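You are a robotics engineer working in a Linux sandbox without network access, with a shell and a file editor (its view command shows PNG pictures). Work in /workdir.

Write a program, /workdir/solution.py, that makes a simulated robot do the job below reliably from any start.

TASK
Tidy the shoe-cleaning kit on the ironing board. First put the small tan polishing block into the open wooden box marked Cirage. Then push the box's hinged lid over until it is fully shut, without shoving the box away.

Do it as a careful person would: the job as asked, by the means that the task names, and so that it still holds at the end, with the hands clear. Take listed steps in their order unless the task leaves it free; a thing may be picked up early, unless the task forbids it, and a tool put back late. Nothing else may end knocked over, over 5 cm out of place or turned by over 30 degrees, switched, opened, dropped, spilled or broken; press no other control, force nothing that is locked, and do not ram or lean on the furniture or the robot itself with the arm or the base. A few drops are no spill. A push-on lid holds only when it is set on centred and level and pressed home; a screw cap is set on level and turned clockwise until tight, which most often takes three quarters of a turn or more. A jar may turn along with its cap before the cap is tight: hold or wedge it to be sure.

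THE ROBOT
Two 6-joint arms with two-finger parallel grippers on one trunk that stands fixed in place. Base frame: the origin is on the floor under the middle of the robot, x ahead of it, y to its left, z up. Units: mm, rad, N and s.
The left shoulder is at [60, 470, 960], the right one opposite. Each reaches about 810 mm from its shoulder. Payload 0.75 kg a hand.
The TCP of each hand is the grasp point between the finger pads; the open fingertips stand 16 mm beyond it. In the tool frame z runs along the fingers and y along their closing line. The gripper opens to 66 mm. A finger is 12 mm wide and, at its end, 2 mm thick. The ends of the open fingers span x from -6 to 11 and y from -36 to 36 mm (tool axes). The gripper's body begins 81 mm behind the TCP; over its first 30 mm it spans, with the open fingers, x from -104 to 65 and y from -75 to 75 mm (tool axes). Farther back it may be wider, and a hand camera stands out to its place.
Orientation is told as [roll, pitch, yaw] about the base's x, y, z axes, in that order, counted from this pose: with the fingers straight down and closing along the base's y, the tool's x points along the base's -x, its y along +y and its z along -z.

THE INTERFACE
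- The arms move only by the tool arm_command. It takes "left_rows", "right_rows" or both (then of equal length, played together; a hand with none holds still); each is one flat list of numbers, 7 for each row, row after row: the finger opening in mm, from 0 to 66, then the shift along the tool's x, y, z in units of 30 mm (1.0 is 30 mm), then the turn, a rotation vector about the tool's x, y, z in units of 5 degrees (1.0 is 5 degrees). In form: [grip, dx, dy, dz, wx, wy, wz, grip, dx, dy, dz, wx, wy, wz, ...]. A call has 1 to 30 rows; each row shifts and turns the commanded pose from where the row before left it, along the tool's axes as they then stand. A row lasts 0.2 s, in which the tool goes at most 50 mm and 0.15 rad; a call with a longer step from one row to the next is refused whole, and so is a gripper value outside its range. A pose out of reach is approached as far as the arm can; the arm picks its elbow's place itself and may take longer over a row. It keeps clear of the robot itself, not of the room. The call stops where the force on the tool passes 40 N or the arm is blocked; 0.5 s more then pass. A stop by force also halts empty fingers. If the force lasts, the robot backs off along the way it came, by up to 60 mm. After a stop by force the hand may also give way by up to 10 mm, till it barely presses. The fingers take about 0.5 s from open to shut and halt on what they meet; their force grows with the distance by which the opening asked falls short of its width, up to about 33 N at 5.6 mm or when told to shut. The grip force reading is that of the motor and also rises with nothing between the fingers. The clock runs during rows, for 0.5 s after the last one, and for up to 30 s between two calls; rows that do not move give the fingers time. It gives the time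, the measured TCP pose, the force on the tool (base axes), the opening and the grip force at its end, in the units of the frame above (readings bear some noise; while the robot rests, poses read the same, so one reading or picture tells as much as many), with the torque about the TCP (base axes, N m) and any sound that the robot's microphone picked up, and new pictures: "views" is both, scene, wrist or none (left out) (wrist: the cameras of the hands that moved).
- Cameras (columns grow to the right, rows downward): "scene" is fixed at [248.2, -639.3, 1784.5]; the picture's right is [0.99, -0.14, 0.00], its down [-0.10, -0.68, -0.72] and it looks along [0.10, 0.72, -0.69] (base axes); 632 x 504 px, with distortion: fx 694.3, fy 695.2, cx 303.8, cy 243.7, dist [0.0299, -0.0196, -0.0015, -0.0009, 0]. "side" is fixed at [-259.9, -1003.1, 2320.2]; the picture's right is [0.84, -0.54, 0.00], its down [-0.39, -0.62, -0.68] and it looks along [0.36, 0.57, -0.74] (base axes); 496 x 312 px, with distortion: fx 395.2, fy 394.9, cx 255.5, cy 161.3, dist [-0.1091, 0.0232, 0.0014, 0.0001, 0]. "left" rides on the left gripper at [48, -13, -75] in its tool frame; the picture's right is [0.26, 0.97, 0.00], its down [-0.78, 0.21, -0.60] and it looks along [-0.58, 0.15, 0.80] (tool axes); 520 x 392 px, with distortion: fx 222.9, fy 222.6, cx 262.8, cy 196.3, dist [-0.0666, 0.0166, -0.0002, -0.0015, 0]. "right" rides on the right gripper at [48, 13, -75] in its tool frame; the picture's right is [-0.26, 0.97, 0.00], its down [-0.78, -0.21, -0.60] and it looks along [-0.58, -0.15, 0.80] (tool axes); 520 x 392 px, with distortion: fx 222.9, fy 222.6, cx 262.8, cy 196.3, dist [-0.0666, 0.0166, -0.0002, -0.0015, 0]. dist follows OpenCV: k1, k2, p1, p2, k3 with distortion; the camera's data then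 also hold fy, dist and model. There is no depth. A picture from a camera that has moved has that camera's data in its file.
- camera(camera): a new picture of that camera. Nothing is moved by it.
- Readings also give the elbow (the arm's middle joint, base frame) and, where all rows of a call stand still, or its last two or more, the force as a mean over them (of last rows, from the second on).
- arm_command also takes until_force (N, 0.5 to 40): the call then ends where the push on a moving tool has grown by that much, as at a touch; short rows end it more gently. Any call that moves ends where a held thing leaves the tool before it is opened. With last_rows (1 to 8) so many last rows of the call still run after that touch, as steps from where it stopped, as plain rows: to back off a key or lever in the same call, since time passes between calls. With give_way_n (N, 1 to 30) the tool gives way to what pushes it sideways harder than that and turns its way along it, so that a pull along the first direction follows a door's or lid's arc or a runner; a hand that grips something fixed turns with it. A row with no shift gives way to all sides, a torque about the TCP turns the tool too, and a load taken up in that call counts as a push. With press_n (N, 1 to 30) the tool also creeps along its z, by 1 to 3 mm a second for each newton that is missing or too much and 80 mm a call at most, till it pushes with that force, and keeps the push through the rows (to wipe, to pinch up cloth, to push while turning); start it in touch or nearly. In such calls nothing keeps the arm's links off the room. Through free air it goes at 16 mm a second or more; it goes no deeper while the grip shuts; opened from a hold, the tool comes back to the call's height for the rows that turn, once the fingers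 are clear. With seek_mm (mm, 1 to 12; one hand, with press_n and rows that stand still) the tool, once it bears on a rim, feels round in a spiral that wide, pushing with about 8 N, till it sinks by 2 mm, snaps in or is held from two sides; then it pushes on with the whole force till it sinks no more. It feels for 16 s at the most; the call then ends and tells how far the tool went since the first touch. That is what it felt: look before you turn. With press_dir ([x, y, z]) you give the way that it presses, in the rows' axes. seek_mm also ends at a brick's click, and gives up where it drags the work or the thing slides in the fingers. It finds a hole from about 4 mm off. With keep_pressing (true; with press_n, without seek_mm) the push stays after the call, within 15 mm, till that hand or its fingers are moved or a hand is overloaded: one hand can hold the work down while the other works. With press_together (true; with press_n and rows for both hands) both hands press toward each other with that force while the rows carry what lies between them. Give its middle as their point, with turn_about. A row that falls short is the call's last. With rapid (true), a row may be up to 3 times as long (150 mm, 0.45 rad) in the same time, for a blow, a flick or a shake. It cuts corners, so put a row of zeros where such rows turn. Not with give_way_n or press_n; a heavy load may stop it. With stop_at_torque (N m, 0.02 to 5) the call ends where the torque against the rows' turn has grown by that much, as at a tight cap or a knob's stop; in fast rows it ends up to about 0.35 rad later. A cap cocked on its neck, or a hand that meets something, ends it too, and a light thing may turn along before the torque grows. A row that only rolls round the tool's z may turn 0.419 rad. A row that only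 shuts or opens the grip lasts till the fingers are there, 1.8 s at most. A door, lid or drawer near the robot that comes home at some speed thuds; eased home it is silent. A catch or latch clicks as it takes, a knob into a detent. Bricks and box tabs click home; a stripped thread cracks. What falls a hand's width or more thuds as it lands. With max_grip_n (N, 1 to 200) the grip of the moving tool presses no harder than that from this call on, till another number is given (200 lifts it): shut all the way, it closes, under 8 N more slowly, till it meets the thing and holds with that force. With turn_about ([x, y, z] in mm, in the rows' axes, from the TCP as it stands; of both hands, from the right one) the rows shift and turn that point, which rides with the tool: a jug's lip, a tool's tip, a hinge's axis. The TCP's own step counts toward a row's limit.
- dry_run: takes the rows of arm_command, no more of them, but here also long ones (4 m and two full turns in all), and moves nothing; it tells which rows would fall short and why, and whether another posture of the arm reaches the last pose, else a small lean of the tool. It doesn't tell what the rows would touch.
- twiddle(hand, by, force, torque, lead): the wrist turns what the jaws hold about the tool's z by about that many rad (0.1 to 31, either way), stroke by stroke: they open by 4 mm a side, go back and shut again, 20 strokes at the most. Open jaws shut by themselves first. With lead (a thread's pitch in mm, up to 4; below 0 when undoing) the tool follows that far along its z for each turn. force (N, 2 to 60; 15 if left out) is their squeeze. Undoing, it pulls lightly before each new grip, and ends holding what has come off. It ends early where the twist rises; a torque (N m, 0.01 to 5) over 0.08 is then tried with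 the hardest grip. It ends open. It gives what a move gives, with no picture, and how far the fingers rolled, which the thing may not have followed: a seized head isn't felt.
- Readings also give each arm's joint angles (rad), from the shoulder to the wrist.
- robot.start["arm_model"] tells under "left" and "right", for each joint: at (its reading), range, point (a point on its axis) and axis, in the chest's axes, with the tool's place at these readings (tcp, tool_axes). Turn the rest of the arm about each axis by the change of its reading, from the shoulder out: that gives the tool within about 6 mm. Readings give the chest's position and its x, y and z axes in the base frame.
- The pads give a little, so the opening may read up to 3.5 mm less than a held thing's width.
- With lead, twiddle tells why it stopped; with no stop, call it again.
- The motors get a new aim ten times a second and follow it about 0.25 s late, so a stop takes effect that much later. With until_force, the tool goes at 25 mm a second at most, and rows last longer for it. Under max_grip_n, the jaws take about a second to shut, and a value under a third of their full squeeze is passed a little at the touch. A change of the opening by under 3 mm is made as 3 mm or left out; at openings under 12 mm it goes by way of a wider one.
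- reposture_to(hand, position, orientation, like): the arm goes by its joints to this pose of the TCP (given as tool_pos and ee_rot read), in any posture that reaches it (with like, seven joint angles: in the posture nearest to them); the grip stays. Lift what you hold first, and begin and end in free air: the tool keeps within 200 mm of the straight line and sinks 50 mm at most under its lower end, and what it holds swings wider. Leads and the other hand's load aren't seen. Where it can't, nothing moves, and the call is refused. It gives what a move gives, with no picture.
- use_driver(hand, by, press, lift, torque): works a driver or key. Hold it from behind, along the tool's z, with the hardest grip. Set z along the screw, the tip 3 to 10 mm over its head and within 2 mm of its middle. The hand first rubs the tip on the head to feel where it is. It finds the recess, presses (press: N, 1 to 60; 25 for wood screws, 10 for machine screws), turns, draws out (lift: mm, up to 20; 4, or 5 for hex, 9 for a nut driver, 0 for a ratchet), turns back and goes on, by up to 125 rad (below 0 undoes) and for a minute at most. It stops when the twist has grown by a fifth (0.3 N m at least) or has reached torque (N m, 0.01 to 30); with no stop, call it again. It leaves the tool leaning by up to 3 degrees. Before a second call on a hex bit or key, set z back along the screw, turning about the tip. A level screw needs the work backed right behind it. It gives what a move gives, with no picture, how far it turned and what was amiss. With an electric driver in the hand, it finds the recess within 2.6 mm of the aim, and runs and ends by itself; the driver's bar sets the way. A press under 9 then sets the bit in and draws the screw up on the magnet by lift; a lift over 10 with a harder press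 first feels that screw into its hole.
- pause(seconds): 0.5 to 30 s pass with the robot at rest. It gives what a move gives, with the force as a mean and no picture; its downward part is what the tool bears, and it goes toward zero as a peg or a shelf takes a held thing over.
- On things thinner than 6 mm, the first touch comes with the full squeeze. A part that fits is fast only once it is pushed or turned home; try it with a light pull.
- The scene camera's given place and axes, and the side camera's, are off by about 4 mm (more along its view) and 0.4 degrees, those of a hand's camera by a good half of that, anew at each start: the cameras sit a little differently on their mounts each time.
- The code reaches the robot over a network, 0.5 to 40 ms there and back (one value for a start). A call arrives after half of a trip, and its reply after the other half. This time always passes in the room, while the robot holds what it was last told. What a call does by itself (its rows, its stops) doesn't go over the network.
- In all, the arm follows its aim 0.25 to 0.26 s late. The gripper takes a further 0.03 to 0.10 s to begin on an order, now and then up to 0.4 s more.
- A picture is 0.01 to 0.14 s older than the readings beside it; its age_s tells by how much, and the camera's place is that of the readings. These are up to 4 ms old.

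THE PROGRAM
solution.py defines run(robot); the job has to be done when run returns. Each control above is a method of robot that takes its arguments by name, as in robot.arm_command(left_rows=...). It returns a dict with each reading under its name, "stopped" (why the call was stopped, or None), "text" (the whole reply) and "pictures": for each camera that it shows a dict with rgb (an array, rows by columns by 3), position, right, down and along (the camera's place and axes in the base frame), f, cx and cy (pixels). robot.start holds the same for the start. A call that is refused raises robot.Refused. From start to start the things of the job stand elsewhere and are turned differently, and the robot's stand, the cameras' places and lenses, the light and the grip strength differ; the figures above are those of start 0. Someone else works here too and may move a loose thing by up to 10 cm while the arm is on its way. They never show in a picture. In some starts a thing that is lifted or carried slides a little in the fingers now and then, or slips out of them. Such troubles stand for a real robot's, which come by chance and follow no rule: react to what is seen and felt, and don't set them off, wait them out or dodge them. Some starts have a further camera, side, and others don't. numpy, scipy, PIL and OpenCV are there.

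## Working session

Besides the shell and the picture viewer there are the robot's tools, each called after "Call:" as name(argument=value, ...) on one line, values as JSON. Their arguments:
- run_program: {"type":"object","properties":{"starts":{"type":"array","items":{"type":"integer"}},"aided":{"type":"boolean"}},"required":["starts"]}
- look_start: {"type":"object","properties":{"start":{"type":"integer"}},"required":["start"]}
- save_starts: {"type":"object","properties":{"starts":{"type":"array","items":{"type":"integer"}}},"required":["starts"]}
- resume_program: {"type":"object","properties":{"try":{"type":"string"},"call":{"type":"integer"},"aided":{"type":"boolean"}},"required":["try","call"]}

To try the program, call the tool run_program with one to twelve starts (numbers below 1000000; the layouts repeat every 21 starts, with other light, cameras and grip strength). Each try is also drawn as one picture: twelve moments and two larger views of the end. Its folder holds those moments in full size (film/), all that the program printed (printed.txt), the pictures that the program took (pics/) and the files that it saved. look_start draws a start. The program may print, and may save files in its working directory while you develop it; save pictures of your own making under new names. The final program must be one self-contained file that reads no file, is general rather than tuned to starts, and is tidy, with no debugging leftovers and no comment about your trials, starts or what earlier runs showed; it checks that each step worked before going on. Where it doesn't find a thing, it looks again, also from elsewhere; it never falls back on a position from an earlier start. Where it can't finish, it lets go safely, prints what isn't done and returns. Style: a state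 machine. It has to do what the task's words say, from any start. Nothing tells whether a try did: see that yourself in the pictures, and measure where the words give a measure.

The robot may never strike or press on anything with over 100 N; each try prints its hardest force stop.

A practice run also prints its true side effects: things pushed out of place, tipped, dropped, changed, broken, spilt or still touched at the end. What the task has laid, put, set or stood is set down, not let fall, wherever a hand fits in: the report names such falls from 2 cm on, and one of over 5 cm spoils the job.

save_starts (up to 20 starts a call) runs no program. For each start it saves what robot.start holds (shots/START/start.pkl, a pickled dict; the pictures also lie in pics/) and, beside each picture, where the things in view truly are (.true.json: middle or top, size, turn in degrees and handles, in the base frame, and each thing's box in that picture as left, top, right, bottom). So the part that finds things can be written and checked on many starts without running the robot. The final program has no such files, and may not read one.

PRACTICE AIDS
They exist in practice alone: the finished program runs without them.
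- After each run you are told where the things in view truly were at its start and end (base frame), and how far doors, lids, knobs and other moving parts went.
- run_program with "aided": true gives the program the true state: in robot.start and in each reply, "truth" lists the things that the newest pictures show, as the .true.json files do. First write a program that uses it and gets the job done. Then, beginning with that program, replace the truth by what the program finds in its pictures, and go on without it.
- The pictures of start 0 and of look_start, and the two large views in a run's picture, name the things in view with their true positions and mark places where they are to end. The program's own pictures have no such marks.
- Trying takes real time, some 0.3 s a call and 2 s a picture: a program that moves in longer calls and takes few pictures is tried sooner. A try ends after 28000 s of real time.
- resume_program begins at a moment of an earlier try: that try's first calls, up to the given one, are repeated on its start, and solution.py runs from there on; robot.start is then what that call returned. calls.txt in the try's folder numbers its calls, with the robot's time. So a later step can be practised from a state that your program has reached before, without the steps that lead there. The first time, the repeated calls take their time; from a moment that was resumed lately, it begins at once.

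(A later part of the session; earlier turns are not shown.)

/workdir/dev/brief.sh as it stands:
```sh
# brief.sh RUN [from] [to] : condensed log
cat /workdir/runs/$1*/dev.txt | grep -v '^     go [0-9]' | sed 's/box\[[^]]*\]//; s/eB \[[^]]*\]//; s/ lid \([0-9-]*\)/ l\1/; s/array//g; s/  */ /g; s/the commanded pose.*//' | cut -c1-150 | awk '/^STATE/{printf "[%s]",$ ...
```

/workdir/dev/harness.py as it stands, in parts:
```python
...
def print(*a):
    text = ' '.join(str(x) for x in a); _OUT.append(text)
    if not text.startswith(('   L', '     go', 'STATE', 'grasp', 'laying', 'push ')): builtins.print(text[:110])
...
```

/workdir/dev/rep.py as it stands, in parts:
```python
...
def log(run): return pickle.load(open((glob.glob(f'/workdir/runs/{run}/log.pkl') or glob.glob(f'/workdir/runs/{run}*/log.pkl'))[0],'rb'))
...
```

Call:
run_program(starts=[237,241,251], aided=true)

```text
start 237: the program ran to its end; ended at 233 s after 176 calls; force stops 0; side effects: none; picture: runs/014_start237/film.png
truly, at the start (base frame, mm): felt polishing block middle [334.0, 128.0, 895.0], turned -38.0 degrees; shoe polish box middle [454.0, 242.0, 929.0], turned 148.0 degrees; shoe polish box lid middle [413.0, 177.0, 1039.0], turned to 100.3 degrees (shut 0.0, open 105.0); corks drawer middle [416.0, 416.0, 1316.0], slid to 0.0 (shut 0.0, open 133.0); string drawer middle [543.0, 289.0, 1316.0], slid to 0.0 (shut 0.0, open 133.0); nuts drawer middle [416.0, 416.0, 1466.0], slid to 0.0 (shut 0.0, open 133.0); soap drawer middle [543.0, 289.0, 1466.0], slid to 0.0 (shut 0.0, open 133.0); back kitchen light switch middle [276.0, 714.0, 1193.0], turned to 22.0 degrees (shut -22.0, open 22.0)
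truly, at the end (base frame, mm): felt polishing block middle [455.0, 241.0, 901.0], turned 67.0 degrees; shoe polish box middle [454.0, 242.0, 929.0], turned 148.0 degrees; shoe polish box lid middle [454.0, 242.0, 983.0], turned to -0.0 degrees (shut 0.0, open 105.0); corks drawer middle [416.0, 416.0, 1316.0], slid to 0.0 (shut 0.0, open 133.0); string drawer middle [543.0, 289.0, 1316.0], slid to 0.0 (shut 0.0, open 133.0); nuts drawer middle [416.0, 416.0, 1466.0], slid to 0.0 (shut 0.0, open 133.0); pegs drawer middle [670.0, 161.0, 1316.0], slid to 0.0 (shut 0.0, open 133.0); soap drawer middle [543.0, 289.0, 1466.0], slid to 0.0 (shut 0.0, open 133.0)
truly, parts that move: shoe polish box lid turns from 0 (shut) to 105 (open) degrees: 100.3 at the start, -0 to 100.6 on the way, -0 at the end; corks drawer slides from 0 (shut) to 133 (open) mm: 0 at the start, 0 to 0 on the way, 0 at the end; string drawer slides from 0 (shut) to 133 (open) mm: 0 at the start, 0 to 0 on the way, 0 at the end; nuts drawer slides from 0 (shut) to 133 (open) mm: 0 at the start, 0 to 0 on the way, 0 at the end; soap drawer slides from 0 (shut) to 133 (open) mm: 0 at the start, 0 to 0 on the way, 0 at the end; back kitchen light switch turns from -22 (shut) to 22 (open) degrees: 22 at the start, 22 to 22 on the way, 22 at the end; pegs drawer slides from 0 (shut) to 133 (open) mm: 0 at the start, 0 to 0 on the way, 0 at the end; lids drawer slides from 0 (shut) to 133 (open) mm: 0 at the start, 0 to 0 on the way, 0 at the end
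shove 9 [-1.7  0.2 -0.5 55.   0.4]
carry_block: the arm stopped: stopped in row 5 (left hand): the held thing left the tool; the commanded pose i
   !! call 169 heard thud
The block is in the box and the lid is shut.
cpu 116 s, sim 233 s, looks 58

start 241: the program ran to its end; ended at 148 s after 110 calls; force stops 0; side effects: none; picture: runs/014_start241/film.png
truly, at the start (base frame, mm): felt polishing block middle [437.0, -8.0, 895.0], turned 136.0 degrees; shoe polish box middle [537.0, 187.0, 929.0], turned -69.0 degrees; shoe polish box lid middle [609.0, 214.0, 1039.0], turned to 100.3 degrees (shut 0.0, open 105.0); corks drawer middle [416.0, 345.0, 1316.0], slid to 0.0 (shut 0.0, open 133.0); string drawer middle [543.0, 218.0, 1316.0], slid to 0.0 (shut 0.0, open 133.0); nuts drawer middle [416.0, 345.0, 1466.0], slid to 0.0 (shut 0.0, open 133.0); soap drawer middle [543.0, 218.0, 1466.0], slid to 0.0 (shut 0.0, open 133.0)
truly, at the end (base frame, mm): felt polishing block middle [540.0, 193.0, 901.0], turned 30.0 degrees; shoe polish box middle [537.0, 187.0, 929.0], turned -69.0 degrees; shoe polish box lid middle [536.0, 186.0, 983.0], turned to -0.0 degrees (shut 0.0, open 105.0); corks drawer middle [416.0, 345.0, 1316.0], slid to 0.0 (shut 0.0, open 133.0); string drawer middle [543.0, 218.0, 1316.0], slid to 0.0 (shut 0.0, open 133.0); creased napkin middle [634.0, -66.0, 880.0], its own corners [[460.0, -60.0, 880.0], [612.0, -228.0, 883.0], [786.0, -75.0, 880.0], [636.0, 92.0, 881.0]], 100% lying open; pegs drawer middle [670.0, 91.0, 1316.0], slid to 0.0 (shut 0.0, open 133.0); nuts drawer middle [416.0, 345.0, 1466.0], slid to 0.0 (shut 0.0, open 133.0); soap drawer middle [543.0, 218.0, 1466.0], slid to 0.0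 (shut 0.0, open 133.0)
truly, parts that move: shoe polish box lid turns from 0 (shut) to 105 (open) degrees: 100.3 at the start, -0 to 101.9 on the way, -0 at the end; corks drawer slides from 0 (shut) to 133 (open) mm: 0 at the start, 0 to 0 on the way, 0 at the end; string drawer slides from 0 (shut) to 133 (open) mm: 0 at the start, 0 to 0 on the way, 0 at the end; nuts drawer slides from 0 (shut) to 133 (open) mm: 0 at the start, 0 to 0 on the way, 0 at the end; soap drawer slides from 0 (shut) to 133 (open) mm: 0 at the start, 0 to 0 on the way, 0 at the end; pegs drawer slides from 0 (shut) to 133 (open) mm: 0 at the start, 0 to 0 on the way, 0 at the end; lids drawer slides from 0 (shut) to 133 (open) mm: 0 at the start, 0 to 0 on the way, 0 at the end; moulds drawer slides from 0 (shut) to 133 (open) mm: 0 at the start, 0 to 0 on the way, 0 at the end
shove 7 [-1.5  0.1 -0.8 57.9  0.5]
   !! call 100 heard thud
The block is in the box and the lid is shut.
cpu 64 s, sim 148 s, looks 35

start 251: the program ran to its end; ended at 369 s after 215 calls; force stops 2, the hardest at 40 N; side effects: none; picture: runs/014_start251/film.png
truly, at the start (base frame, mm): felt polishing block middle [307.0, 27.0, 895.0], turned 108.0 degrees; shoe polish box middle [475.0, -17.0, 929.0], turned 117.0 degrees; shoe polish box lid middle [407.0, -52.0, 1039.0], turned to 100.3 degrees (shut 0.0, open 105.0); napkin middle [448.0, -560.0, 881.0], its own corners [[340.0, -466.0, 880.0], [340.0, -471.0, 881.0], [346.0, -470.0, 882.0], [350.0, -467.0, 883.0]], 26% lying open; lids drawer middle [588.0, -390.0, 1316.0], slid to 0.0 (shut 0.0, open 133.0); radish drawer middle [588.0, -570.0, 1316.0], slid to 0.0 (shut 0.0, open 133.0); creased napkin middle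 [452.0, -295.0, 880.0], its own corners [[333.0, -168.0, 880.0], [322.0, -394.0, 883.0], [553.0, -408.0, 880.0], [565.0, -185.0, 881.0]], 100% lying open; ironing board middle [447.0, -399.0, 439.0], turned -90.0 degrees; pegs drawer middle [588.0, -210.0, 1316.0], slid to 0.0 (shut 0.0, open 133.0); bay drawer middle [588.0, -390.0, 1466.0], slid to 0.0 (shut 0.0, open 133.0); leek drawer middle [588.0, -750.0, 1316.0], slid to 0.0 (shut 0.0, open 133.0); spice jar middle [594.0, -390.0, 1466.0], turned -90.0 degrees; thyme drawer middle [588.0, -570.0, 1466.0], slid to 0.0 (shut 0.0, open 133.0)
truly, at the end (base frame, mm): felt polishing block middle [492.0, -7.0, 901.0], turned 180.0 degrees; shoe polish box middle [489.0, -15.0, 929.0], turned 114.0 degrees; shoe polish box lid middle [490.0, -15.0, 983.0], turned to -0.0 degrees (shut 0.0, open 105.0); string drawer middle [588.0, -30.0, 1316.0], slid to 0.0 (shut 0.0, open 133.0); creased napkin middle [452.0, -295.0, 880.0], its own corners [[333.0, -168.0, 880.0], [322.0, -394.0, 883.0], [553.0, -408.0, 880.0], [565.0, -185.0, 881.0]], 100% lying open; corks drawer middle [588.0, 150.0, 1316.0], slid to 0.0 (shut 0.0, open 133.0); pegs drawer middle [588.0, -210.0, 1316.0], slid to 0.0 (shut 0.0, open 133.0)
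truly, parts that move: shoe polish box lid turns from 0 (shut) to 105 (open) degrees: 100.3 at the start, -0 to 105 on the way, -0 at the end; lids drawer slides from 0 (shut) to 133 (open) mm: 0 at the start, 0 to 0 on the way, 0 at the end; radish drawer slides from 0 (shut) to 133 (open) mm: 0 at the start, 0 to 0 on the way, 0 at the end; pegs drawer slides from 0 (shut) to 133 (open) mm: 0 at the start, 0 to 0 on the way, 0 at the end; bay drawer slides from 0 (shut) to 133 (open) mm: 0 at the start, 0 to 0 on the way, 0 at the end; leek drawer slides from 0 (shut) to 133 (open) mm: 0 at the start, 0 to 0 on the way, 0 at the end; thyme drawer slides from 0 (shut) to 133 (open) mm: 0 at the start, 0 to 0 on the way, 0 at the end; corks drawer slides from 0 (shut) to 133 (open) mm: 0 at the start, 0 to 0 on the way, 0 at the end
shove 10 [-2.7 -0.2 -0.6 55.  -0.6]
release_block: the arm stopped: stopped in row 14 (right hand): the force on the tool passed its limit at 40 N
back_off: the arm stopped: stopped in row 7 (right hand): the force on the tool passed its limit at 40 N (the 
   !! call 208 heard thud
The block is in the box and the lid is shut.
cpu 228 s, sim 369 s, looks 68
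```

```bash
cd /workdir/dev; cat > t_hist.py <<'EOF'
from rep import *
import os
for p in sorted(glob.glob('/workdir/runs/'+sys.argv[1]+'*')):
    r=os.path.basename(p); G=log(r); prev=pb=None; out=r; held=False
    for i,L in enumerate(G['looks']):
        k=L['truth'].get('felt polishing block'); b=L['truth'].get('shoe polish box')
        if k and (k['centre'],k['yaw'])!=prev and L['after']['scene']['held'] is None: out+=f" | L{i} {L['state']} {[int(x) for x in k['centre']]} {k['yaw']:.0f}"; prev=(k['centre'],k['yaw'])
        if b and (b['centre'],b['yaw'])!=pb: out+=f" | L{i} {L['state']} BOX {[int(x) for x in b['centre']]} {b['yaw']:.0f}"; pb=(b['centre'],b['yaw'])
    print(out[:900])
EOF
OMP_NUM_THREADS=1 python t_hist.py 014; grep -h "grasp \|laying\|inside" /workdir/runs/014_start2{37,41}/dev.txt | cut -c1-80; bash brief.sh 014_start251 12 200 | cut -c1-130 | grep -v "^ L[0-9]* c[0-9]* t[0-9]* l10[0-2] blk" | head -60
```

```text
014_start237 | L0 find_things [334, 128, 895] -38 | L0 find_things BOX [454, 242, 929] 148 | L6 take_stock [359, 141, 895] -37 | L12 take_stock [345, 132, 895] -37 | L22 take_stock [415, 49, 895] -29 | L41 release_block [455, 241, 901] 67
014_start241 | L0 find_things [437, -8, 895] 136 | L0 find_things BOX [537, 187, 929] -69 | L4 take_stock [466, 5, 895] 137 | L21 release_block [541, 193, 901] 30 | L31 take_stock [540, 193, 901] 30
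014_start251 | L0 find_things [307, 27, 895] 108 | L0 find_things BOX [475, -17, 929] 117 | L5 take_stock [343, -5, 895] 108 | L24 take_stock [320, -41, 895] 108 | L46 lower_block BOX [476, -16, 929] 117 | L49 lower_block BOX [478, -16, 930] 117 | L50 take_stock [492, -7, 901] 180 | L50 take_stock BOX [489, -15, 929] 114
grasp left 14 tight 2
grasp left 14 tight 2
grasp left 230 tight 209
grasp left 8 [-1.5  0.4 -0.4 37.9 -2.6]
grasp left 19 tight 7
laying 10 [ -2.2   2.4   0.1  -0.2  -0.    1.  -16.4  -7.4  -0.3   0.4]
grasp left 15 tight 2
laying 10 [ -0.6   0.1   0.2   0.2   0.    1.1 -27.4  -0.7  -0.2   0.4]
     go inside 0.97
grasp left 4 [20.2 92.4 -2.5  0.2 -0.9 -0.3 -0.5]
grasp left 14 tight 2
grasp left 14 tight 2
grasp left 13 tight 2
laying 9 [ 1.1 -2.6  0.1  0.3  0.   1.   9.4 -0.2  0.8  0.2]
     go inside 0.91
grasp left 46 [ 65.  102.6  -1.3  -0.5  -0.8   0.3   0.2]
[take_stock] L8 c25 t59 l100 blk[61:66/31:33] tl 100 eK [1.9 0.8 0. ] tilt 0/0 d 0.4 F 6
[decide][plan_grasp]grasp left 195 tight 113
[plan_drag] L9 c28 t91 l100 blk[56:60/31:33] tl 100 eK [0.7 0.6 0. ] tilt 0/0 d 3.4 F 18
 L10 c31 t93 l99 blk[42:45/31:33] tl 100 eK [ 0.7 -1.2 0. ] tilt 0/0 d 2.0 F 14
 L11 c34 t95 l99 blk[40:42/31:33] tl 100 eK [-0.3 0.6 0. ] tilt 0/0 d 3.8 F 14
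 L12 c37 t100 l99 blk[0:0/31:33] tl 100 eK [-0.1 0.9 0. ] tilt 0/0 d 0.0 F 9
grasp right 14 [ 2.9 0.3 -0.4 60.3 -2.1]
[survey] L13 c40 t107 l100 blk[27:29/31:33] tl 100 eK [-1.6 1.3 0. ] tilt 0/0 d 14.9 F 20
[decide][plan_grasp]grasp right 193 tight 115
[plan_drag]grasp right 14 [-2.9 0.2 -0.5 58.3 -2.1]
[drag_block] L15 c47 t149 l99 blk[39:44/31:33] tl 100 eK [-0.5 0.6 0. ] tilt 0/0 d 3.5 F 24
 L16 c50 t152 l99 blk[43:51/31:33] tl 100 eK [1.8 1.6 0. ] tilt 0/0 d 0.9 F 21
 L17 c53 t154 l99 blk[4:6/27:29] tl 100 eK [-0.1 0.2 0. ] tilt 0/0 d 0.7 F 20
 L18 c56 t156 l99 blk[0:0/9:9] tl 100 eK [-0.2 1.2 0. ] tilt 0/0 d 0.0 F 10
 L19 c59 t158 l100 tl 100 eK [-0.1 1.2 0. ] tilt 0/0 d 0.0 F 7
[take_stock] L24 c75 t172 l100 tl 100 d 2.4 F 10
 go seek: stowed False block (([320. , -39.3, 895. ]), ([0., 0., 1.])) None
[back_off] L25 c78 t174 l100 blk[69:76/28:30] tl 100 eK [0.9 2. 0. ] tilt 0/0 d 1.4 F 9
[take_stock] L27 c84 t178 l100 blk[68:74/32:34] tl 100 eK [0.6 1.1 0. ] tilt 0/0 d 0.4 F 9
[decide][plan_grasp]grasp right 72 tight 3
[reach_block] L28 c87 t211 l100 blk[57:62/29:31] tl 100 eK [0.4 0.7 0. ] tilt 0/0 d 3.0 F 15
 L31 c96 t220 l99 blk[58:67/1:2] tl 100 eK [-0.5 1. 0. ] tilt 0/0 d 1.0 F 16
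[take_block] L32 c99 t223 l99 blk[46:54/0:0] tl 100 eK [-0.1 0.9 0. ] tilt 0/0 d 0.8 F 7
 L33 c103 t227 l99 tl 100 eK [-0.4 2. -0.6] tilt 0/0 held [20.6 0.6 16. ] w 49.4 d 0.3 F 10
[carry_block] L34 c106 t243 l99 tl 100 eK [-1.2 5.1 -0.3] tilt 15/15 held [20.7 1. 15.3] w 49.4 d 0.0 F 19
 L35 c109 t248 l99 tl 100 eK [-3.1 7.5 0.9] tilt 22/22 held [21.2 0.8 15.8] w 49.4 d 0.0 F 10
 L36 c112 t251 l99 tl 100 eK [-5.1 7.1 0.6] tilt 26/26 held [20.5 0.5 16.2] w 49.4 d 0.0 F 20
 L37 c115 t254 l99 tl 100 eK [-7.8 6.4 1.9] tilt 27/27 held [20.5 0.9 15.5] w 49.4 d 0.0 F 21
 L38 c118 t257 l99 tl 100 eK [-8.5 3.7 2.6] tilt 30/30 held [19.5 1.3 15.1] w 49.4 d 0.0 F 23
 L39 c121 t259 l99 tl 100 eK [-6.7 3.1 3. ] tilt 37/37 held [20.5 0.7 16.1] w 49.4 d 0.0 F 24
 L40 c124 t262 l99 tl 100 eK [-5.4 1.2 3.7] tilt 44/44 held [20.2 0.5 16.3] w 49.4 d 0.0 F 28
 L41 c127 t265 l99 tl 100 eK [ 2.5 -1. 4.1] tilt 47/47 held [20.2 0.5 16.3] w 49.4 d 4.0 F 22
 L42 c130 t268 l98 tl 100 eK [ 5.5 -2.3 3.4] tilt 49/48 held [20.2 0.5 16.3] w 49.4 d 0.0 F 4
 L43 c133 t270 l98 tl 100 eK [ 4.6 -2.4 3.3] tilt 46/46 held [20.2 0.5 16.3] w 49.4 d 0.0 F 29
laying 60 [ -0.8 4.6 -0.5 -0.5 -0. 1. 16.7 -19.9 -0.3 -0.3]
[lower_block] L44 c136 t273 l99 tl 100 eK [-2.3 3.7 2.8] tilt 37/38 held [20.2 0.5 16.3] w 49.4 d 6.7 F 37
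 L45 c141 t279 l99 tl 100 eK [-5.5 6.7 5.4] tilt 32/36 held [20.2 0.5 16.3] w 49.4 d 3.2 F 10
 L46 c146 t286 l102 tl 103 eK [-2.7 9.6 3.6] tilt 29/34 held [20.2 0.5 16.3] w 49.4 d 3.9 F 13
 L47 c151 t291 l102 tl 102 eK [-2.5 10.7 3. ] tilt 29/34 held [20.2 0.5 16.3] w 49.4 d 1.9 F 29
 L48 c156 t296 l102 tl 102 eK [-0.1 11.6 3.2] tilt 30/35 held [20.2 0.5 16.3] w 49.4 d 1.6 F 31
 L49 c161 t301 l102 tl 103 eK [ 2.8 11.8 1. ] tilt 29/32 held [20.2 0.5 16.3] w 49.4 d 3.2 F 20
[release_block]release_block: the arm stopped: stopped in row 14 (right hand): the force on the tool passed its limit at 40 N (the
[take_stock] L50 c165 t307 l102 tl 105 d 5.7 F 16
 go seek: stowed False block False None
[back_off] L51 c168 t315 l103 tl 105 d 4.1 F 19
 L52 c171 t319 l104 tl 105 d 1.6 F 34
back_off: the arm stopped: stopped in row 7 (right hand): the force on the tool passed its limit at 40 N (the readings are from af
[take_stock] L53 c174 t322 l104 tl 105 d 1.1 F 17
 go seek: stowed False block False None
[back_off] L54 c178 t331 l103 tl 105 d 0.0 F 11
 L55 c181 t334 l104 tl 105 d 0.8 F 7
 L56 c184 t337 l105 tl 105 d 5.3 F 30
 L57 c187 t339 l106 tl 105 d 4.6 F 29
[take_stock] L58 c190 t341 l105 tl 105 d 1.2 F 9
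 go seek: stowed False block False None
[decide][look_around] L59 c193 t345 l105 tl 105 d 2.7 F 25
 go inside 0.99
[take_stock] L60 c195 t345 l105 tl 105 d 1.0 F 25
[decide][plan_push]grasp right 4 [ 2.3 92.5 -0. -0.2 -0.9 -0.3 0.3]
[push_lid] L61 c198 t353 l104 tl 105 d 0.9 F 8
```

```bash
cd /workdir; ls; ls dev dev/src; wc -l dev/src/*; head -30 dev/harness.py
```

```text
dev
pics
runs
shots
solution.py
start0
dev:
a.txt
b.txt
base.py
brief.sh
build.py
c.txt
carve.npy
chk.py
chk2.py
col.py
col2.py
common.py
d.txt
dev.txt
drop0.pkl
drop1.pkl
e1.py
e10.py
e2.py
e3.py
e4.py
e5.py
e6.py
e7.py
e8.py
e9.py
ed.py
el0.txt
el1.txt
fake.py
fk.py
fr.npy
h0.png
h10.png
h14.png
h19.png
h3.png
h9.png
harness.py
in4.pkl
in5_0.pkl
in5_1.pkl
lib.py
log.pkl
m0.png
m1.png
m2.py
m_act.png
m_side.png
mont.py
nudges.pkl
o.png
ortho.py
ov.py
ov2.py
ov3.py
r0.pkl
r1.pkl
rep.py
src
src_v1
src_v2
src_v3
src_v4
t_blk.py
t_box.py
t_boxmove.py
t_cab.py
t_carve.py
t_carve2.py
t_clear.py
t_cost.py
t_drag.py
t_drop.py
t_edge.py
t_elb.py
t_err.py
t_felt.py
t_fence.py
t_find.py
t_fr.py
t_g.py
t_geo.py
t_hand.py
t_held.py
t_hist.py
t_in.py
t_in2.py
t_in3.py
t_in4.py
t_in5.py
t_kin.py
t_lag.py
t_lag2.py
t_lag3.py
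t_lag4.py
t_lay.py
t_mkroutes.py
t_mv.py
t_plan.py
t_post.py
t_push.py
t_push2.py
t_q.py
t_rim.py
t_route.py
t_routes.py
t_routes2.py
t_slip.py
t_sph.py
t_stop.py
t_sum.py
t_tr.py
t_wall.py
t_wall2.py
t_white.py
t_x.py
t_zoom.py
truth.py

dev/src:
a_head.py
b_see.py
c_find.py
d_kin.py
e_plan.py
f_poses.py
g_arm.py
h_watch.py
i_job.py
  165 dev/src/a_head.py
  271 dev/src/b_see.py
  173 dev/src/c_find.py
  127 dev/src/d_kin.py
  212 dev/src/e_plan.py
  330 dev/src/f_poses.py
   89 dev/src/g_arm.py
  142 dev/src/h_watch.py
  364 dev/src/i_job.py
 1873 total


# ======== development harness (not part of the final program)
import pickle, time as _time
np.set_printoptions(precision=1, suppress=True, linewidth=200)
_LOG = []; _S = dict(state='', truth={}, pics={}, t=0, F=None, calls=0, sounds=[])
import builtins
NO_SIDE = True
SHOVE = True
_OUT = []
def print(*a):
    text = ' '.join(str(x) for x in a); _OUT.append(text)
    if not text.startswith(('   L', '     go', 'STATE', 'grasp', 'laying', 'push ')): builtins.print(text[:110])
class _Spy:
    def __init__(s, robot):
        s.r = robot; s.start = robot.start; NO_SIDE and s.start['pictures'].pop('side', None); s.Refused = robot.Refused; s._note(robot.start)
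    def _note(s, d):
        for t in d.get('truth') or []: _S['truth'][t['name']] = t
        _S['pics'].update(d.get('pictures') or {})
        if 't' in d: _S['t'] = d['t']
        _S['calls'] += 1
    def camera(s, **kw):
        d = s.r.camera(**kw); s._note(d); return d
    def arm_command(s, **kw):
        d = s.r.arm_command(**kw); s._note(d); side = [k for k in kw if k.endswith('_rows')][0][:-5]
        _S['F'] = np.array(d[side + '_force'])
        _S.setdefault('moves', []).append((kw, {k: v for k, v in d.items() if k not in ('pictures', 'truth')}))
        if d.get('heard'): print('   !! call', _S['calls'] - 1, 'heard', d.get('heard'))
        return d
def _wrap(a, p=2 * np.pi): return (a + p / 2) % p - p / 2
```

```bash
cd /workdir/dev; cat src/a_head.py src/b_see.py
```

```text
"""Put the polishing block into the Cirage box, then push the box's lid shut.

Known shapes (box, block, board, wall cabinet) are fitted to the pictures, the arm's paths are
optimised against them, and the hand camera tells where the hand truly is. Units: mm, rad.
"""
import copy
import itertools
from collections import Counter, namedtuple

import cv2
import numpy as np
from scipy.optimize import minimize
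from scipy.spatial import cKDTree
from scipy.spatial.transform import Rotation

rad = np.radians

# ---------------------------------------------------------------------------- geometry

X, Y, Z = np.eye(3)


def turn(vector):
    vector = np.asarray(vector, float)
    return Rotation.from_rotvec(vector.reshape(-1, 3)).as_matrix().reshape(vector.shape + (3,))


def turn_vector(matrix):
    return Rotation.from_matrix(matrix).as_rotvec()


def unit(vector):
    vector = np.asarray(vector, float)
    return vector / np.maximum(np.linalg.norm(vector, axis=-1, keepdims=True), 1e-9)


def frame(rotation=np.eye(3), origin=(0, 0, 0)):
    """Rigid transform(s) as 4 x 4 matrices."""
    rotation, origin = np.asarray(rotation, float), np.asarray(origin, float)
    out = np.zeros(np.broadcast_shapes(rotation.shape[:-2], origin.shape[:-1]) + (4, 4))
    out[..., :3, :3], out[..., :3, 3], out[..., 3, 3] = rotation, origin, 1
    return out


def shifted(x=0.0, y=0.0, z=0.0):
    return frame(origin=(x, y, z))


def inverse(pose):
    back = np.swapaxes(pose[..., :3, :3], -1, -2)
    return frame(back, -(back @ pose[..., :3, 3:])[..., 0])


def apply(pose, points):
    """Points (n x 3) under one pose, or under each of many poses."""
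    return np.asarray(points, float) @ np.swapaxes(pose[..., :3, :3], -1, -2) + pose[..., None, :3, 3]


def nudged(pose, six):
    """The pose turned about its own origin by six[3:] and shifted by six[:3], in base axes."""
    return frame(turn(six[3:]) @ pose[:3, :3], pose[:3, 3] + six[:3])


def difference(pose, other):
    """The six numbers that nudge other onto pose."""
    return np.r_[pose[:3, 3] - other[:3, 3], turn_vector(pose[:3, :3] @ other[:3, :3].T)]


def grid(*axes):
    return np.array(list(itertools.product(*axes)), float)


def standing(place):
    """Pose(s) on the board's top for (x, y, yaw)."""
    place = np.asarray(place, float)
    return frame(turn(place[..., 2:3] * Z), place[..., :3] * (X + Y) + BOARD_TOP * Z)


class Cuboid(namedtuple("Cuboid", "pose half")):
    @classmethod
    def between(cls, low, high):
        low, high = np.array(low, float), np.array(high, float)
        return cls(frame(origin=(low + high) / 2), (high - low) / 2)

    def at(self, pose):
        return Cuboid(pose @ self.pose, self.half)

    def grown(self, by):
        return Cuboid(self.pose, self.half + by)

    def beyond(self, points):
        """Points (n x m x 3) in the cuboid's axes, and how far they lie beyond its faces."""
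        local = (points - self.pose[..., None, :3, 3]) @ self.pose[..., :3, :3]
        return local, np.abs(local) - self.half

    def distances(self, points):
        x, y, z = np.moveaxis(self.beyond(points)[1], -1, 0)
        return (np.sqrt(np.maximum(x, 0) ** 2 + np.maximum(y, 0) ** 2 + np.maximum(z, 0) ** 2)
                + np.minimum(np.maximum(np.maximum(x, y), z), 0))

    def ways_out(self, points):
        """The directions in which the points' distances grow fastest."""
        local, beyond = self.beyond(points)
        nearest = beyond.max(axis=-1, keepdims=True)
        way = np.where(nearest > 0, np.maximum(beyond, 0), beyond == nearest) * np.sign(local)
        return unit(way) @ self.pose[:3, :3].T

    def corners(self):
        return apply(self.pose, grid(*[(-h, h) for h in self.half]))

    def edges(self):
        corners = self.corners()
        return [(corners[i], corners[i + bit]) for i in range(8) for bit in (1, 2, 4) if not i & bit]


# ---------------------------------------------------------------------------- the things' shapes

BOARD_TOP = 879.0

# Box frame: origin under its middle, x along the hinge, y toward the hinge.
BOX_HALF_X, BOX_HALF_Y, BOX_HEIGHT, BOX_WALL = 90.0, 60.0, 100.0, 6.0
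BOX_BODY = Cuboid.between((-BOX_HALF_X, -BOX_HALF_Y, 0), (BOX_HALF_X, BOX_HALF_Y, BOX_HEIGHT))
BOX_INSIDE = Cuboid.between((BOX_WALL - BOX_HALF_X, BOX_WALL - BOX_HALF_Y, BOX_WALL),
                            (BOX_HALF_X - BOX_WALL, BOX_HALF_Y - BOX_WALL, BOX_HEIGHT))
BOX_WALLS = [Cuboid(shifted(side * (BOX_HALF_X - BOX_WALL / 2), 0, BOX_HEIGHT / 2),
                    np.array([BOX_WALL / 2, BOX_HALF_Y, BOX_HEIGHT / 2])) for side in (-1, 1)]
BOX_WALLS += [Cuboid(shifted(0, side * (BOX_HALF_Y - BOX_WALL / 2), BOX_HEIGHT / 2),
                     np.array([BOX_HALF_X, BOX_WALL / 2, BOX_HEIGHT / 2])) for side in (-1, 1)]
BOX_FLOOR = Cuboid.between((-BOX_HALF_X, -BOX_HALF_Y, 0), (BOX_HALF_X, BOX_HALF_Y, BOX_WALL))

# Lid frame: origin on the hinge; the shut lid lies along -y with its outer face up.
LID_THICK, LID_OPEN = 7.0, rad(100)
LID_FALLS = rad(62)     # below this angle its weight takes it the rest of the way
LID = Cuboid.between((-92, -123, 1.5), (92, -1.5, LID_THICK))
LID_TAB = Cuboid.between((-16, -134, 3), (16, -123, LID_THICK))


def lid_frame(angle):
    """The lid's pose(s) in the box frame."""
    return frame(turn(np.multiply.outer(angle, (-1.0, 0, 0))), (0, BOX_HALF_Y + 1, BOX_HEIGHT))


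# Block frame: origin at its middle, x along its length, the felt toward -z.
BLOCK_HALF = np.array([40.0, 25.0, 16.0])

# Room frame: origin on the board's top at the middle of its square end, x toward the wall.
BOARD = Cuboid.between((-190, -1100, -30), (190, 0, 0))
WELL_ON_BOARD = Cuboid.between((-135, -750, 0), (135, -55, 240))         # where the block's middle may be put
ANYWHERE_ON_BOARD = Cuboid.between((-190, -1100, 0), (190, 0, 240))      # where a box not yet found may be
OFF_THE_BOARD = [Cuboid.between((-900, -1400, -200), (-190, 900, 900)), Cuboid.between((190, -1400, -200), (900, 900, 900)),
                 Cuboid.between((-900, 0, -200), (900, 900, 900))]
HIGH_OVER_BOARD = Cuboid.between((-900, -1400, 240), (900, 900, 900))
IRON_REST = Cuboid.between((-155, 0, -45), (155, 132, -8))
CABINET_FRONT, CABINET_LOW, CABINET_END = 84.0, 367.0, 147.0
KNOBS = grid([60], 54 - 180 * np.arange(5), [443, 593])
FURNITURE = [
    Cuboid.between((CABINET_FRONT - 4, -1400, CABINET_LOW - 7), (400, CABINET_END + 5, 900)),
    Cuboid.between((CABINET_FRONT - 42, -1400, 422), (400, 76, 900)),   # the drawers' knobs
    Cuboid.between((40, CABINET_END, 560), (400, 700, 1200)),           # the cupboard beside it
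    Cuboid.between((300, -1400, -900), (600, 700, 1200)),               # the wall
    Cuboid.between((240, 320, 275), (400, 410, 365)),                   # the light switch
]

# Base frame: the table that carries the arms.
ROBOT_TABLE = Cuboid.between((-300, -640, 600), (190, 640, 840))


# ---------------------------------------------------------------------------- pictures


def ramp(value, zero, one):
    return np.clip((value - zero) / (one - zero), 0, 1)


class Camera:
    """What has been learned of one camera: its white, and six numbers that tell how far it is from its given pose.

    Each row of doubt is a change of these numbers that is still likely.
    """

    TINTS = np.linspace(-0.3, 0.3, 61)

    def __init__(self, spread):
        self.error, self.doubt = np.zeros(6), np.diag(spread)
        self.tint_counts = np.zeros((61, 61))

    def add_doubt(self, spread):
        self.doubt = np.linalg.cholesky(self.doubt.T @ self.doubt + np.diag(spread) ** 2).T

    def white(self, light, red, yellow):
        """The commonest bright colour so far, which is that of the wall and the board."""
        bright = (light > min(4.95, np.percentile(light, 85))) & (light < 5.5)
        self.tint_counts += np.histogram2d(red[bright], yellow[bright], 61, [(-0.305, 0.305)] * 2)[0]
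        plausible = np.exp(-0.5 * np.add.outer((self.TINTS - 0.05) ** 2, (self.TINTS - 0.08) ** 2) / 0.12 ** 2)
        likely = cv2.GaussianBlur(self.tint_counts, (0, 0), 1.5) * plausible
        peak = np.unravel_index(likely.argmax(), likely.shape)
        return np.clip(np.percentile(light, 92), 5.05, 5.4), *self.TINTS[list(peak)]


def given_pose(data):
    return frame(np.array([data["right"], data["down"], data["along"]]).T, data["position"])


class Picture:
    """A picture freed of lens distortion, split into colour layers, with the robot masked out.

    pose_for(error) gives the pose from which it was taken if the camera has that error.
    """

    BORDER = 20

    def __init__(self, data, camera, pose_for, robot_spheres):
        self.camera, self.pose_for = camera, pose_for
        rgb = np.asarray(data["rgb"], np.float32)
        lens = np.array([[data["f"], 0, data["cx"]], [0, data.get("fy", data["f"]), data["cy"]], [0, 0, 1]])
        self.focal, self.centre = np.diag(lens)[:2], lens[:2, 2] + self.BORDER
        self.size = (rgb.shape[1] + 2 * self.BORDER, rgb.shape[0] + 2 * self.BORDER)
        ideal = lens.copy()
        ideal[:2, 2] = self.centre
        maps = cv2.initUndistortRectifyMap(lens, np.array(data.get("dist", np.zeros(5)), float), None, ideal,
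                                           self.size, cv2.CV_32FC1)
        self.seen = cv2.remap(np.ones(rgb.shape[:2], np.float32), *maps, cv2.INTER_NEAREST)
        self.seen *= self._free_of(robot_spheres)
        self.layers = self._colour_layers(cv2.remap(rgb, *maps, cv2.INTER_LINEAR, None, cv2.BORDER_REPLICATE))

    def pose(self, nudge=np.zeros(6)):
        """The camera's best known pose, changed by so many rows of its doubt."""
        return self.pose_for(self.camera.error + nudge @ self.camera.doubt)

    def _free_of(self, spheres):
        pixels = np.dstack(np.meshgrid(np.arange(1, self.size[0], 3), np.arange(1, self.size[1], 3)))
        rays = np.float32(unit(np.dstack([(pixels - self.centre) / self.focal, np.ones(pixels.shape[:2])])))
        offsets = apply(inverse(self.pose()), spheres[:, :3])
        tangents = np.sum(offsets ** 2, axis=1) - spheres[:, 3] ** 2
        outside = tangents > 100
        hit = np.any(rays @ offsets[outside].T.astype(np.float32) > np.sqrt(tangents[outside]), axis=-1)
        return cv2.resize(np.float32(~hit), self.size, interpolation=cv2.INTER_NEAREST)

    def _colour_layers(self, rgb):
        logs = np.log(cv2.GaussianBlur(rgb, (0, 0), 0.8) + 6)
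        light, red, yellow = logs.mean(axis=2), logs[..., 0] - logs[..., 1], logs[..., 1] - logs[..., 2]
        white = self.camera.white(light[self.seen > 0], red[self.seen > 0], yellow[self.seen > 0])
        light, red, yellow = light - white[0], red - white[1], yellow - white[2]
        shade = np.clip(-light, 0, 1.5)
        tan = (ramp(yellow - 0.12 * shade, 0.04, 0.2) * ramp(yellow - 0.8 * red, -0.06, 0.04)
               * ramp(red, -0.1, -0.03) * ramp(light, -2.4, -1.9))
        green = ramp(red, -0.04, -0.16) * ramp(light, -2.2, -1.7)
        pale = ramp(light, -1.0, -0.4) * ramp(red, 0.45, 0.25) * (1 - green)
        return {name: np.float32(layer) for name, layer in
                (("light", light), ("tan", tan), ("beige", ramp(tan, 0.05, 0.3)), ("green", green), ("pale", pale))}

    def project(self, points, pose):
        """Pixels of points; what lies behind the camera lands far outside the picture."""
        local = (points - pose[:3, 3]) @ pose[:3, :3]
        return local[..., :2] / np.maximum(local[..., 2:], 0.01) * self.focal + self.centre

    def read(self, layer, pixels):
        """A layer's values at pixels (n x m x 2), zero outside the picture."""
        pixels = np.float32(np.clip(pixels, -9, 9999))
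        return np.vstack([cv2.remap(layer, part, None, cv2.INTER_LINEAR)
                          for part in np.array_split(pixels, 1 + len(pixels) // 30000)])

    def silhouette(self, parts, pose):
        """Where these (body, pose) pairs lie in the picture."""
        mask = np.zeros(self.size[::-1], np.uint8)
        for body, body_pose in parts:
            for hull in body.hulls:
                points = apply(body_pose, hull)
                points = points[(points - pose[:3, 3]) @ pose[:3, 2] > 5]
                if len(points) > 2:
                    corners = cv2.convexHull(np.int32(self.project(points, pose) * 4))
                    cv2.fillConvexPoly(mask, corners, 1, shift=2)
        return mask

    def without(self, parts):
        """The same picture with these parts masked out as well."""
        other = copy.copy(self)
        other.seen = self.seen * (1 - cv2.dilate(self.silhouette(parts, self.pose()), np.ones((7, 7), np.uint8)))
        return other

    def fixed(self):
        """The same picture with its pose taken as certain."""
        other, pose = copy.copy(self), self.pose()
        other.pose_for = lambda error: pose
        return other


# ---------------------------------------------------------------------------- fitting shapes to pictures

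SHOWING_IN = {"tan": ["tan"], "beige": ["beige", "tan"], "green": ["green"], "pale": ["pale"]}  # layer: colours


def along(edges, step):
    """Points along edges, their ends left out, and the edges' directions at them."""
    points, directions = [], []
    for start, end in edges:
        count = max(1, round(np.linalg.norm(end - start) / step))
        points.append(start + (np.arange(count)[:, None] + 0.5) / count * (end - start))
        directions.append(np.tile(unit(end - start), (count, 1)))
    return np.vstack(points), np.vstack(directions)


class Body:
    """A rigid shape of one colour: its outer cuboids, what blocks the view, and the edges to look for."""

    def __init__(self, colour, outer, step, solids=None, edges=None):
        self.colour, self.solids = colour, solids or outer
        self.hulls = [np.vstack([cuboid.corners(), along(cuboid.edges(), 4 * step)[0]]) for cuboid in outer]
        self.points, self.directions = along(edges or [edge for cuboid in outer for edge in cuboid.edges()], step)


def hidden(points, eye, parts):
    """Which points one of the (body, pose) pairs hides from the eye (one for all, or one for each)."""
    blocked = np.zeros(len(points), bool)
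    for body, pose in parts:
        for solid in body.solids:
            back = inverse(pose @ solid.pose)
            start = apply(back, np.atleast_2d(eye))
            way = apply(back, points) - start
            way[np.abs(way) < 1e-6] = 1e-6
            near, far = (-(solid.half - 0.3) - start) / way, (solid.half - 0.3 - start) / way
            enter, leave = np.minimum(near, far).max(axis=1), np.maximum(near, far).min(axis=1)
            blocked |= (enter < leave) & (enter < 1) & (leave > 0)
    return blocked


def edge_points(parts):
    return np.vstack([apply(pose, body.points) for body, pose in parts])


def contours(picture, pose, parts, others):
    """The parts' edge points that stand out against what is behind them.

    Gives their indices, the outward normals in the picture, and the layer in which each shows:
    its own colour, or only the light where a thing of the same colour is behind it.
    """
    points, eye = edge_points(parts), pose[:3, 3]
    directions = np.vstack([body.directions @ part_pose[:3, :3].T for body, part_pose in parts])
    layers = np.concatenate([[body.colour] * len(body.points) for body, _ in parts]).astype(object)
    pixels = picture.project(points, pose)
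    sight = unit(points - eye)
    aside = unit(np.cross(directions, sight))
    left, right = (hidden(points + 3 * sight + side * aside, eye, parts + others) for side in (1, -1))
    outward = aside * np.where(left, -1, 1)[:, None]
    for colour in set(layers):
        alike = [part for part in parts + others if part[0].colour in SHOWING_IN[colour]]
        layers[(layers == colour) & hidden(points + 3 * (points + 2 * outward - eye), eye, alike)] = "light"
    tangents = unit(picture.project(points + directions, pose) - pixels)
    normals = tangents[:, ::-1] * (1, -1)
    normals *= np.sign(np.sum(normals * (picture.project(points + outward, pose) - pixels), axis=1, keepdims=True))
    index = np.flatnonzero((left != right) & (picture.read(picture.seen, pixels[:, None])[:, 0] > 0.99))
    return index, normals[index], layers[index]


def match_edges(picture, pixels, normals, layers, blur):
    """How far along its normal each contour point finds an edge, and how surely."""
    reach = int(2.5 * blur) + 2
    steps = np.arange(-reach, reach + 1)
    across = pixels[:, None] + steps[:, None] * normals[:, None]
    tangents = normals[:, None, ::-1] * (1, -1)
    strength = np.zeros(across.shape[:2])
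    for name in set(layers):
        profile = sum(picture.read(picture.layers[name], across + shift * tangents) for shift in (-1.5, 0, 1.5)) / 3
        slope = np.gradient(profile, axis=1)[layers == name]
        strength[layers == name] = (0.5 * np.tanh(np.abs(slope) / 0.2) ** 2 if name == "light"
                                    else (np.minimum(slope, 0) / 0.15) ** 2)
    votes = strength * (picture.read(picture.seen, across) > 0.99) * np.exp(-0.5 * (steps / blur) ** 2)
    total = votes.sum(axis=1)
    return votes @ steps / (total + 1e-6), total / (total + 0.3)


COLOUR_BLEED = 0.6      # pixels by which an outline may seem to lie too far in or out
FROM_FAR = (16, 16, 12, 12, 9, 9, 6, 6, 4, 3, 2, 1.5, 1, 0.7, 0.5)     # mm over which each round seeks edges
FROM_NEAR = FROM_FAR[6:]


class Fit(namedtuple("Fit", "values pictures nudges doubts support length")):
    """A fitted shape, and for each picture: the camera's nudge and what is left of its doubt (both in rows of that
    doubt), how many edge points are in view (length) and how many of them found an edge (support).
    """

    def agreement(self):
        return self.support.sum() / max(self.length.sum(), 1)

    def least_agreement(self):
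        """The agreement in the worst of the pictures that show enough of the shape."""
        return np.min((self.support + 6) / (self.length + 6))

    def score(self):
        return 2 * self.support.sum() - self.length.sum()

    def teach_cameras(self):
        for picture, nudge, doubt in zip(self.pictures, self.nudges, self.doubts):
            camera = picture.camera
            camera.error, camera.doubt = camera.error + nudge @ camera.doubt, doubt @ camera.doubt


def fit(pictures, parts_at, guess, spread, others=(), rounds=FROM_FAR):
    """Moves a shape, and each camera within its doubt, till the shape's edges lie on those in the pictures.

    parts_at(values) gives (body, pose) pairs; spread tells how far each value may leave the guess.
    """
    count, others = len(guess), list(others)
    change = np.zeros(count + 7 * len(pictures))
    slots = count + np.arange(7 * len(pictures)).reshape(-1, 7)
    for reach in rounds:
        values = guess + change[:count] * spread
        parts = parts_at(values)
        points = edge_points(parts)
        varied = [edge_points(parts_at(values + 0.01 * step)) for step in np.diag(spread)]
        normal, right = np.eye(len(change)), -change
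        support, length = np.zeros((2, len(pictures)))
        for number, (picture, slot) in enumerate(zip(pictures, slots)):
            nudge, bleed = change[slot[:6]], change[slot[6]] * COLOUR_BLEED
            pose = picture.pose(nudge)
            index, normals, layers = contours(picture, pose, parts, others)
            if len(index) < 3:
                continue
            distance = np.median(np.linalg.norm(points[index] - pose[:3, 3], axis=1))
            blur = np.clip(reach * picture.focal[0] / distance, 1.2, 20)
            pixels, outline = picture.project(points[index], pose), layers != "light"
            offsets, trust = match_edges(picture, pixels + bleed * outline[:, None] * normals, normals, layers, blur)
            gaps = np.linalg.norm(np.diff(pixels, axis=0), axis=1)
            weight = np.minimum(np.minimum(np.r_[gaps, 4], np.r_[4, gaps]), 4) / 4
            moved = [picture.project(other[index], pose) for other in varied]
            moved += [picture.project(points[index], picture.pose(nudge + step)) for step in 0.01 * np.eye(6)]
            jacobian = np.zeros((len(change), len(index)))
            jacobian[np.r_[:count, slot]] = np.vstack([
                np.sum((np.array(moved) - pixels) * normals, axis=-1) / 0.01, outline * COLOUR_BLEED])
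            weighted = jacobian * trust * weight / (1.5 * blur) ** 2
            normal, right = normal + weighted @ jacobian.T, right + weighted @ offsets
            support[number], length[number] = trust[outline] @ weight[outline], weight[outline].sum()
        change = change + np.linalg.solve(normal, right)
    covariance = np.linalg.inv(normal)
    doubts = [np.linalg.cholesky(covariance[np.ix_(slot, slot)]).T for slot in slots[:, :6]]
    return Fit(guess + change[:count] * spread, pictures, change[slots[:, :6]], doubts, support, length)
```

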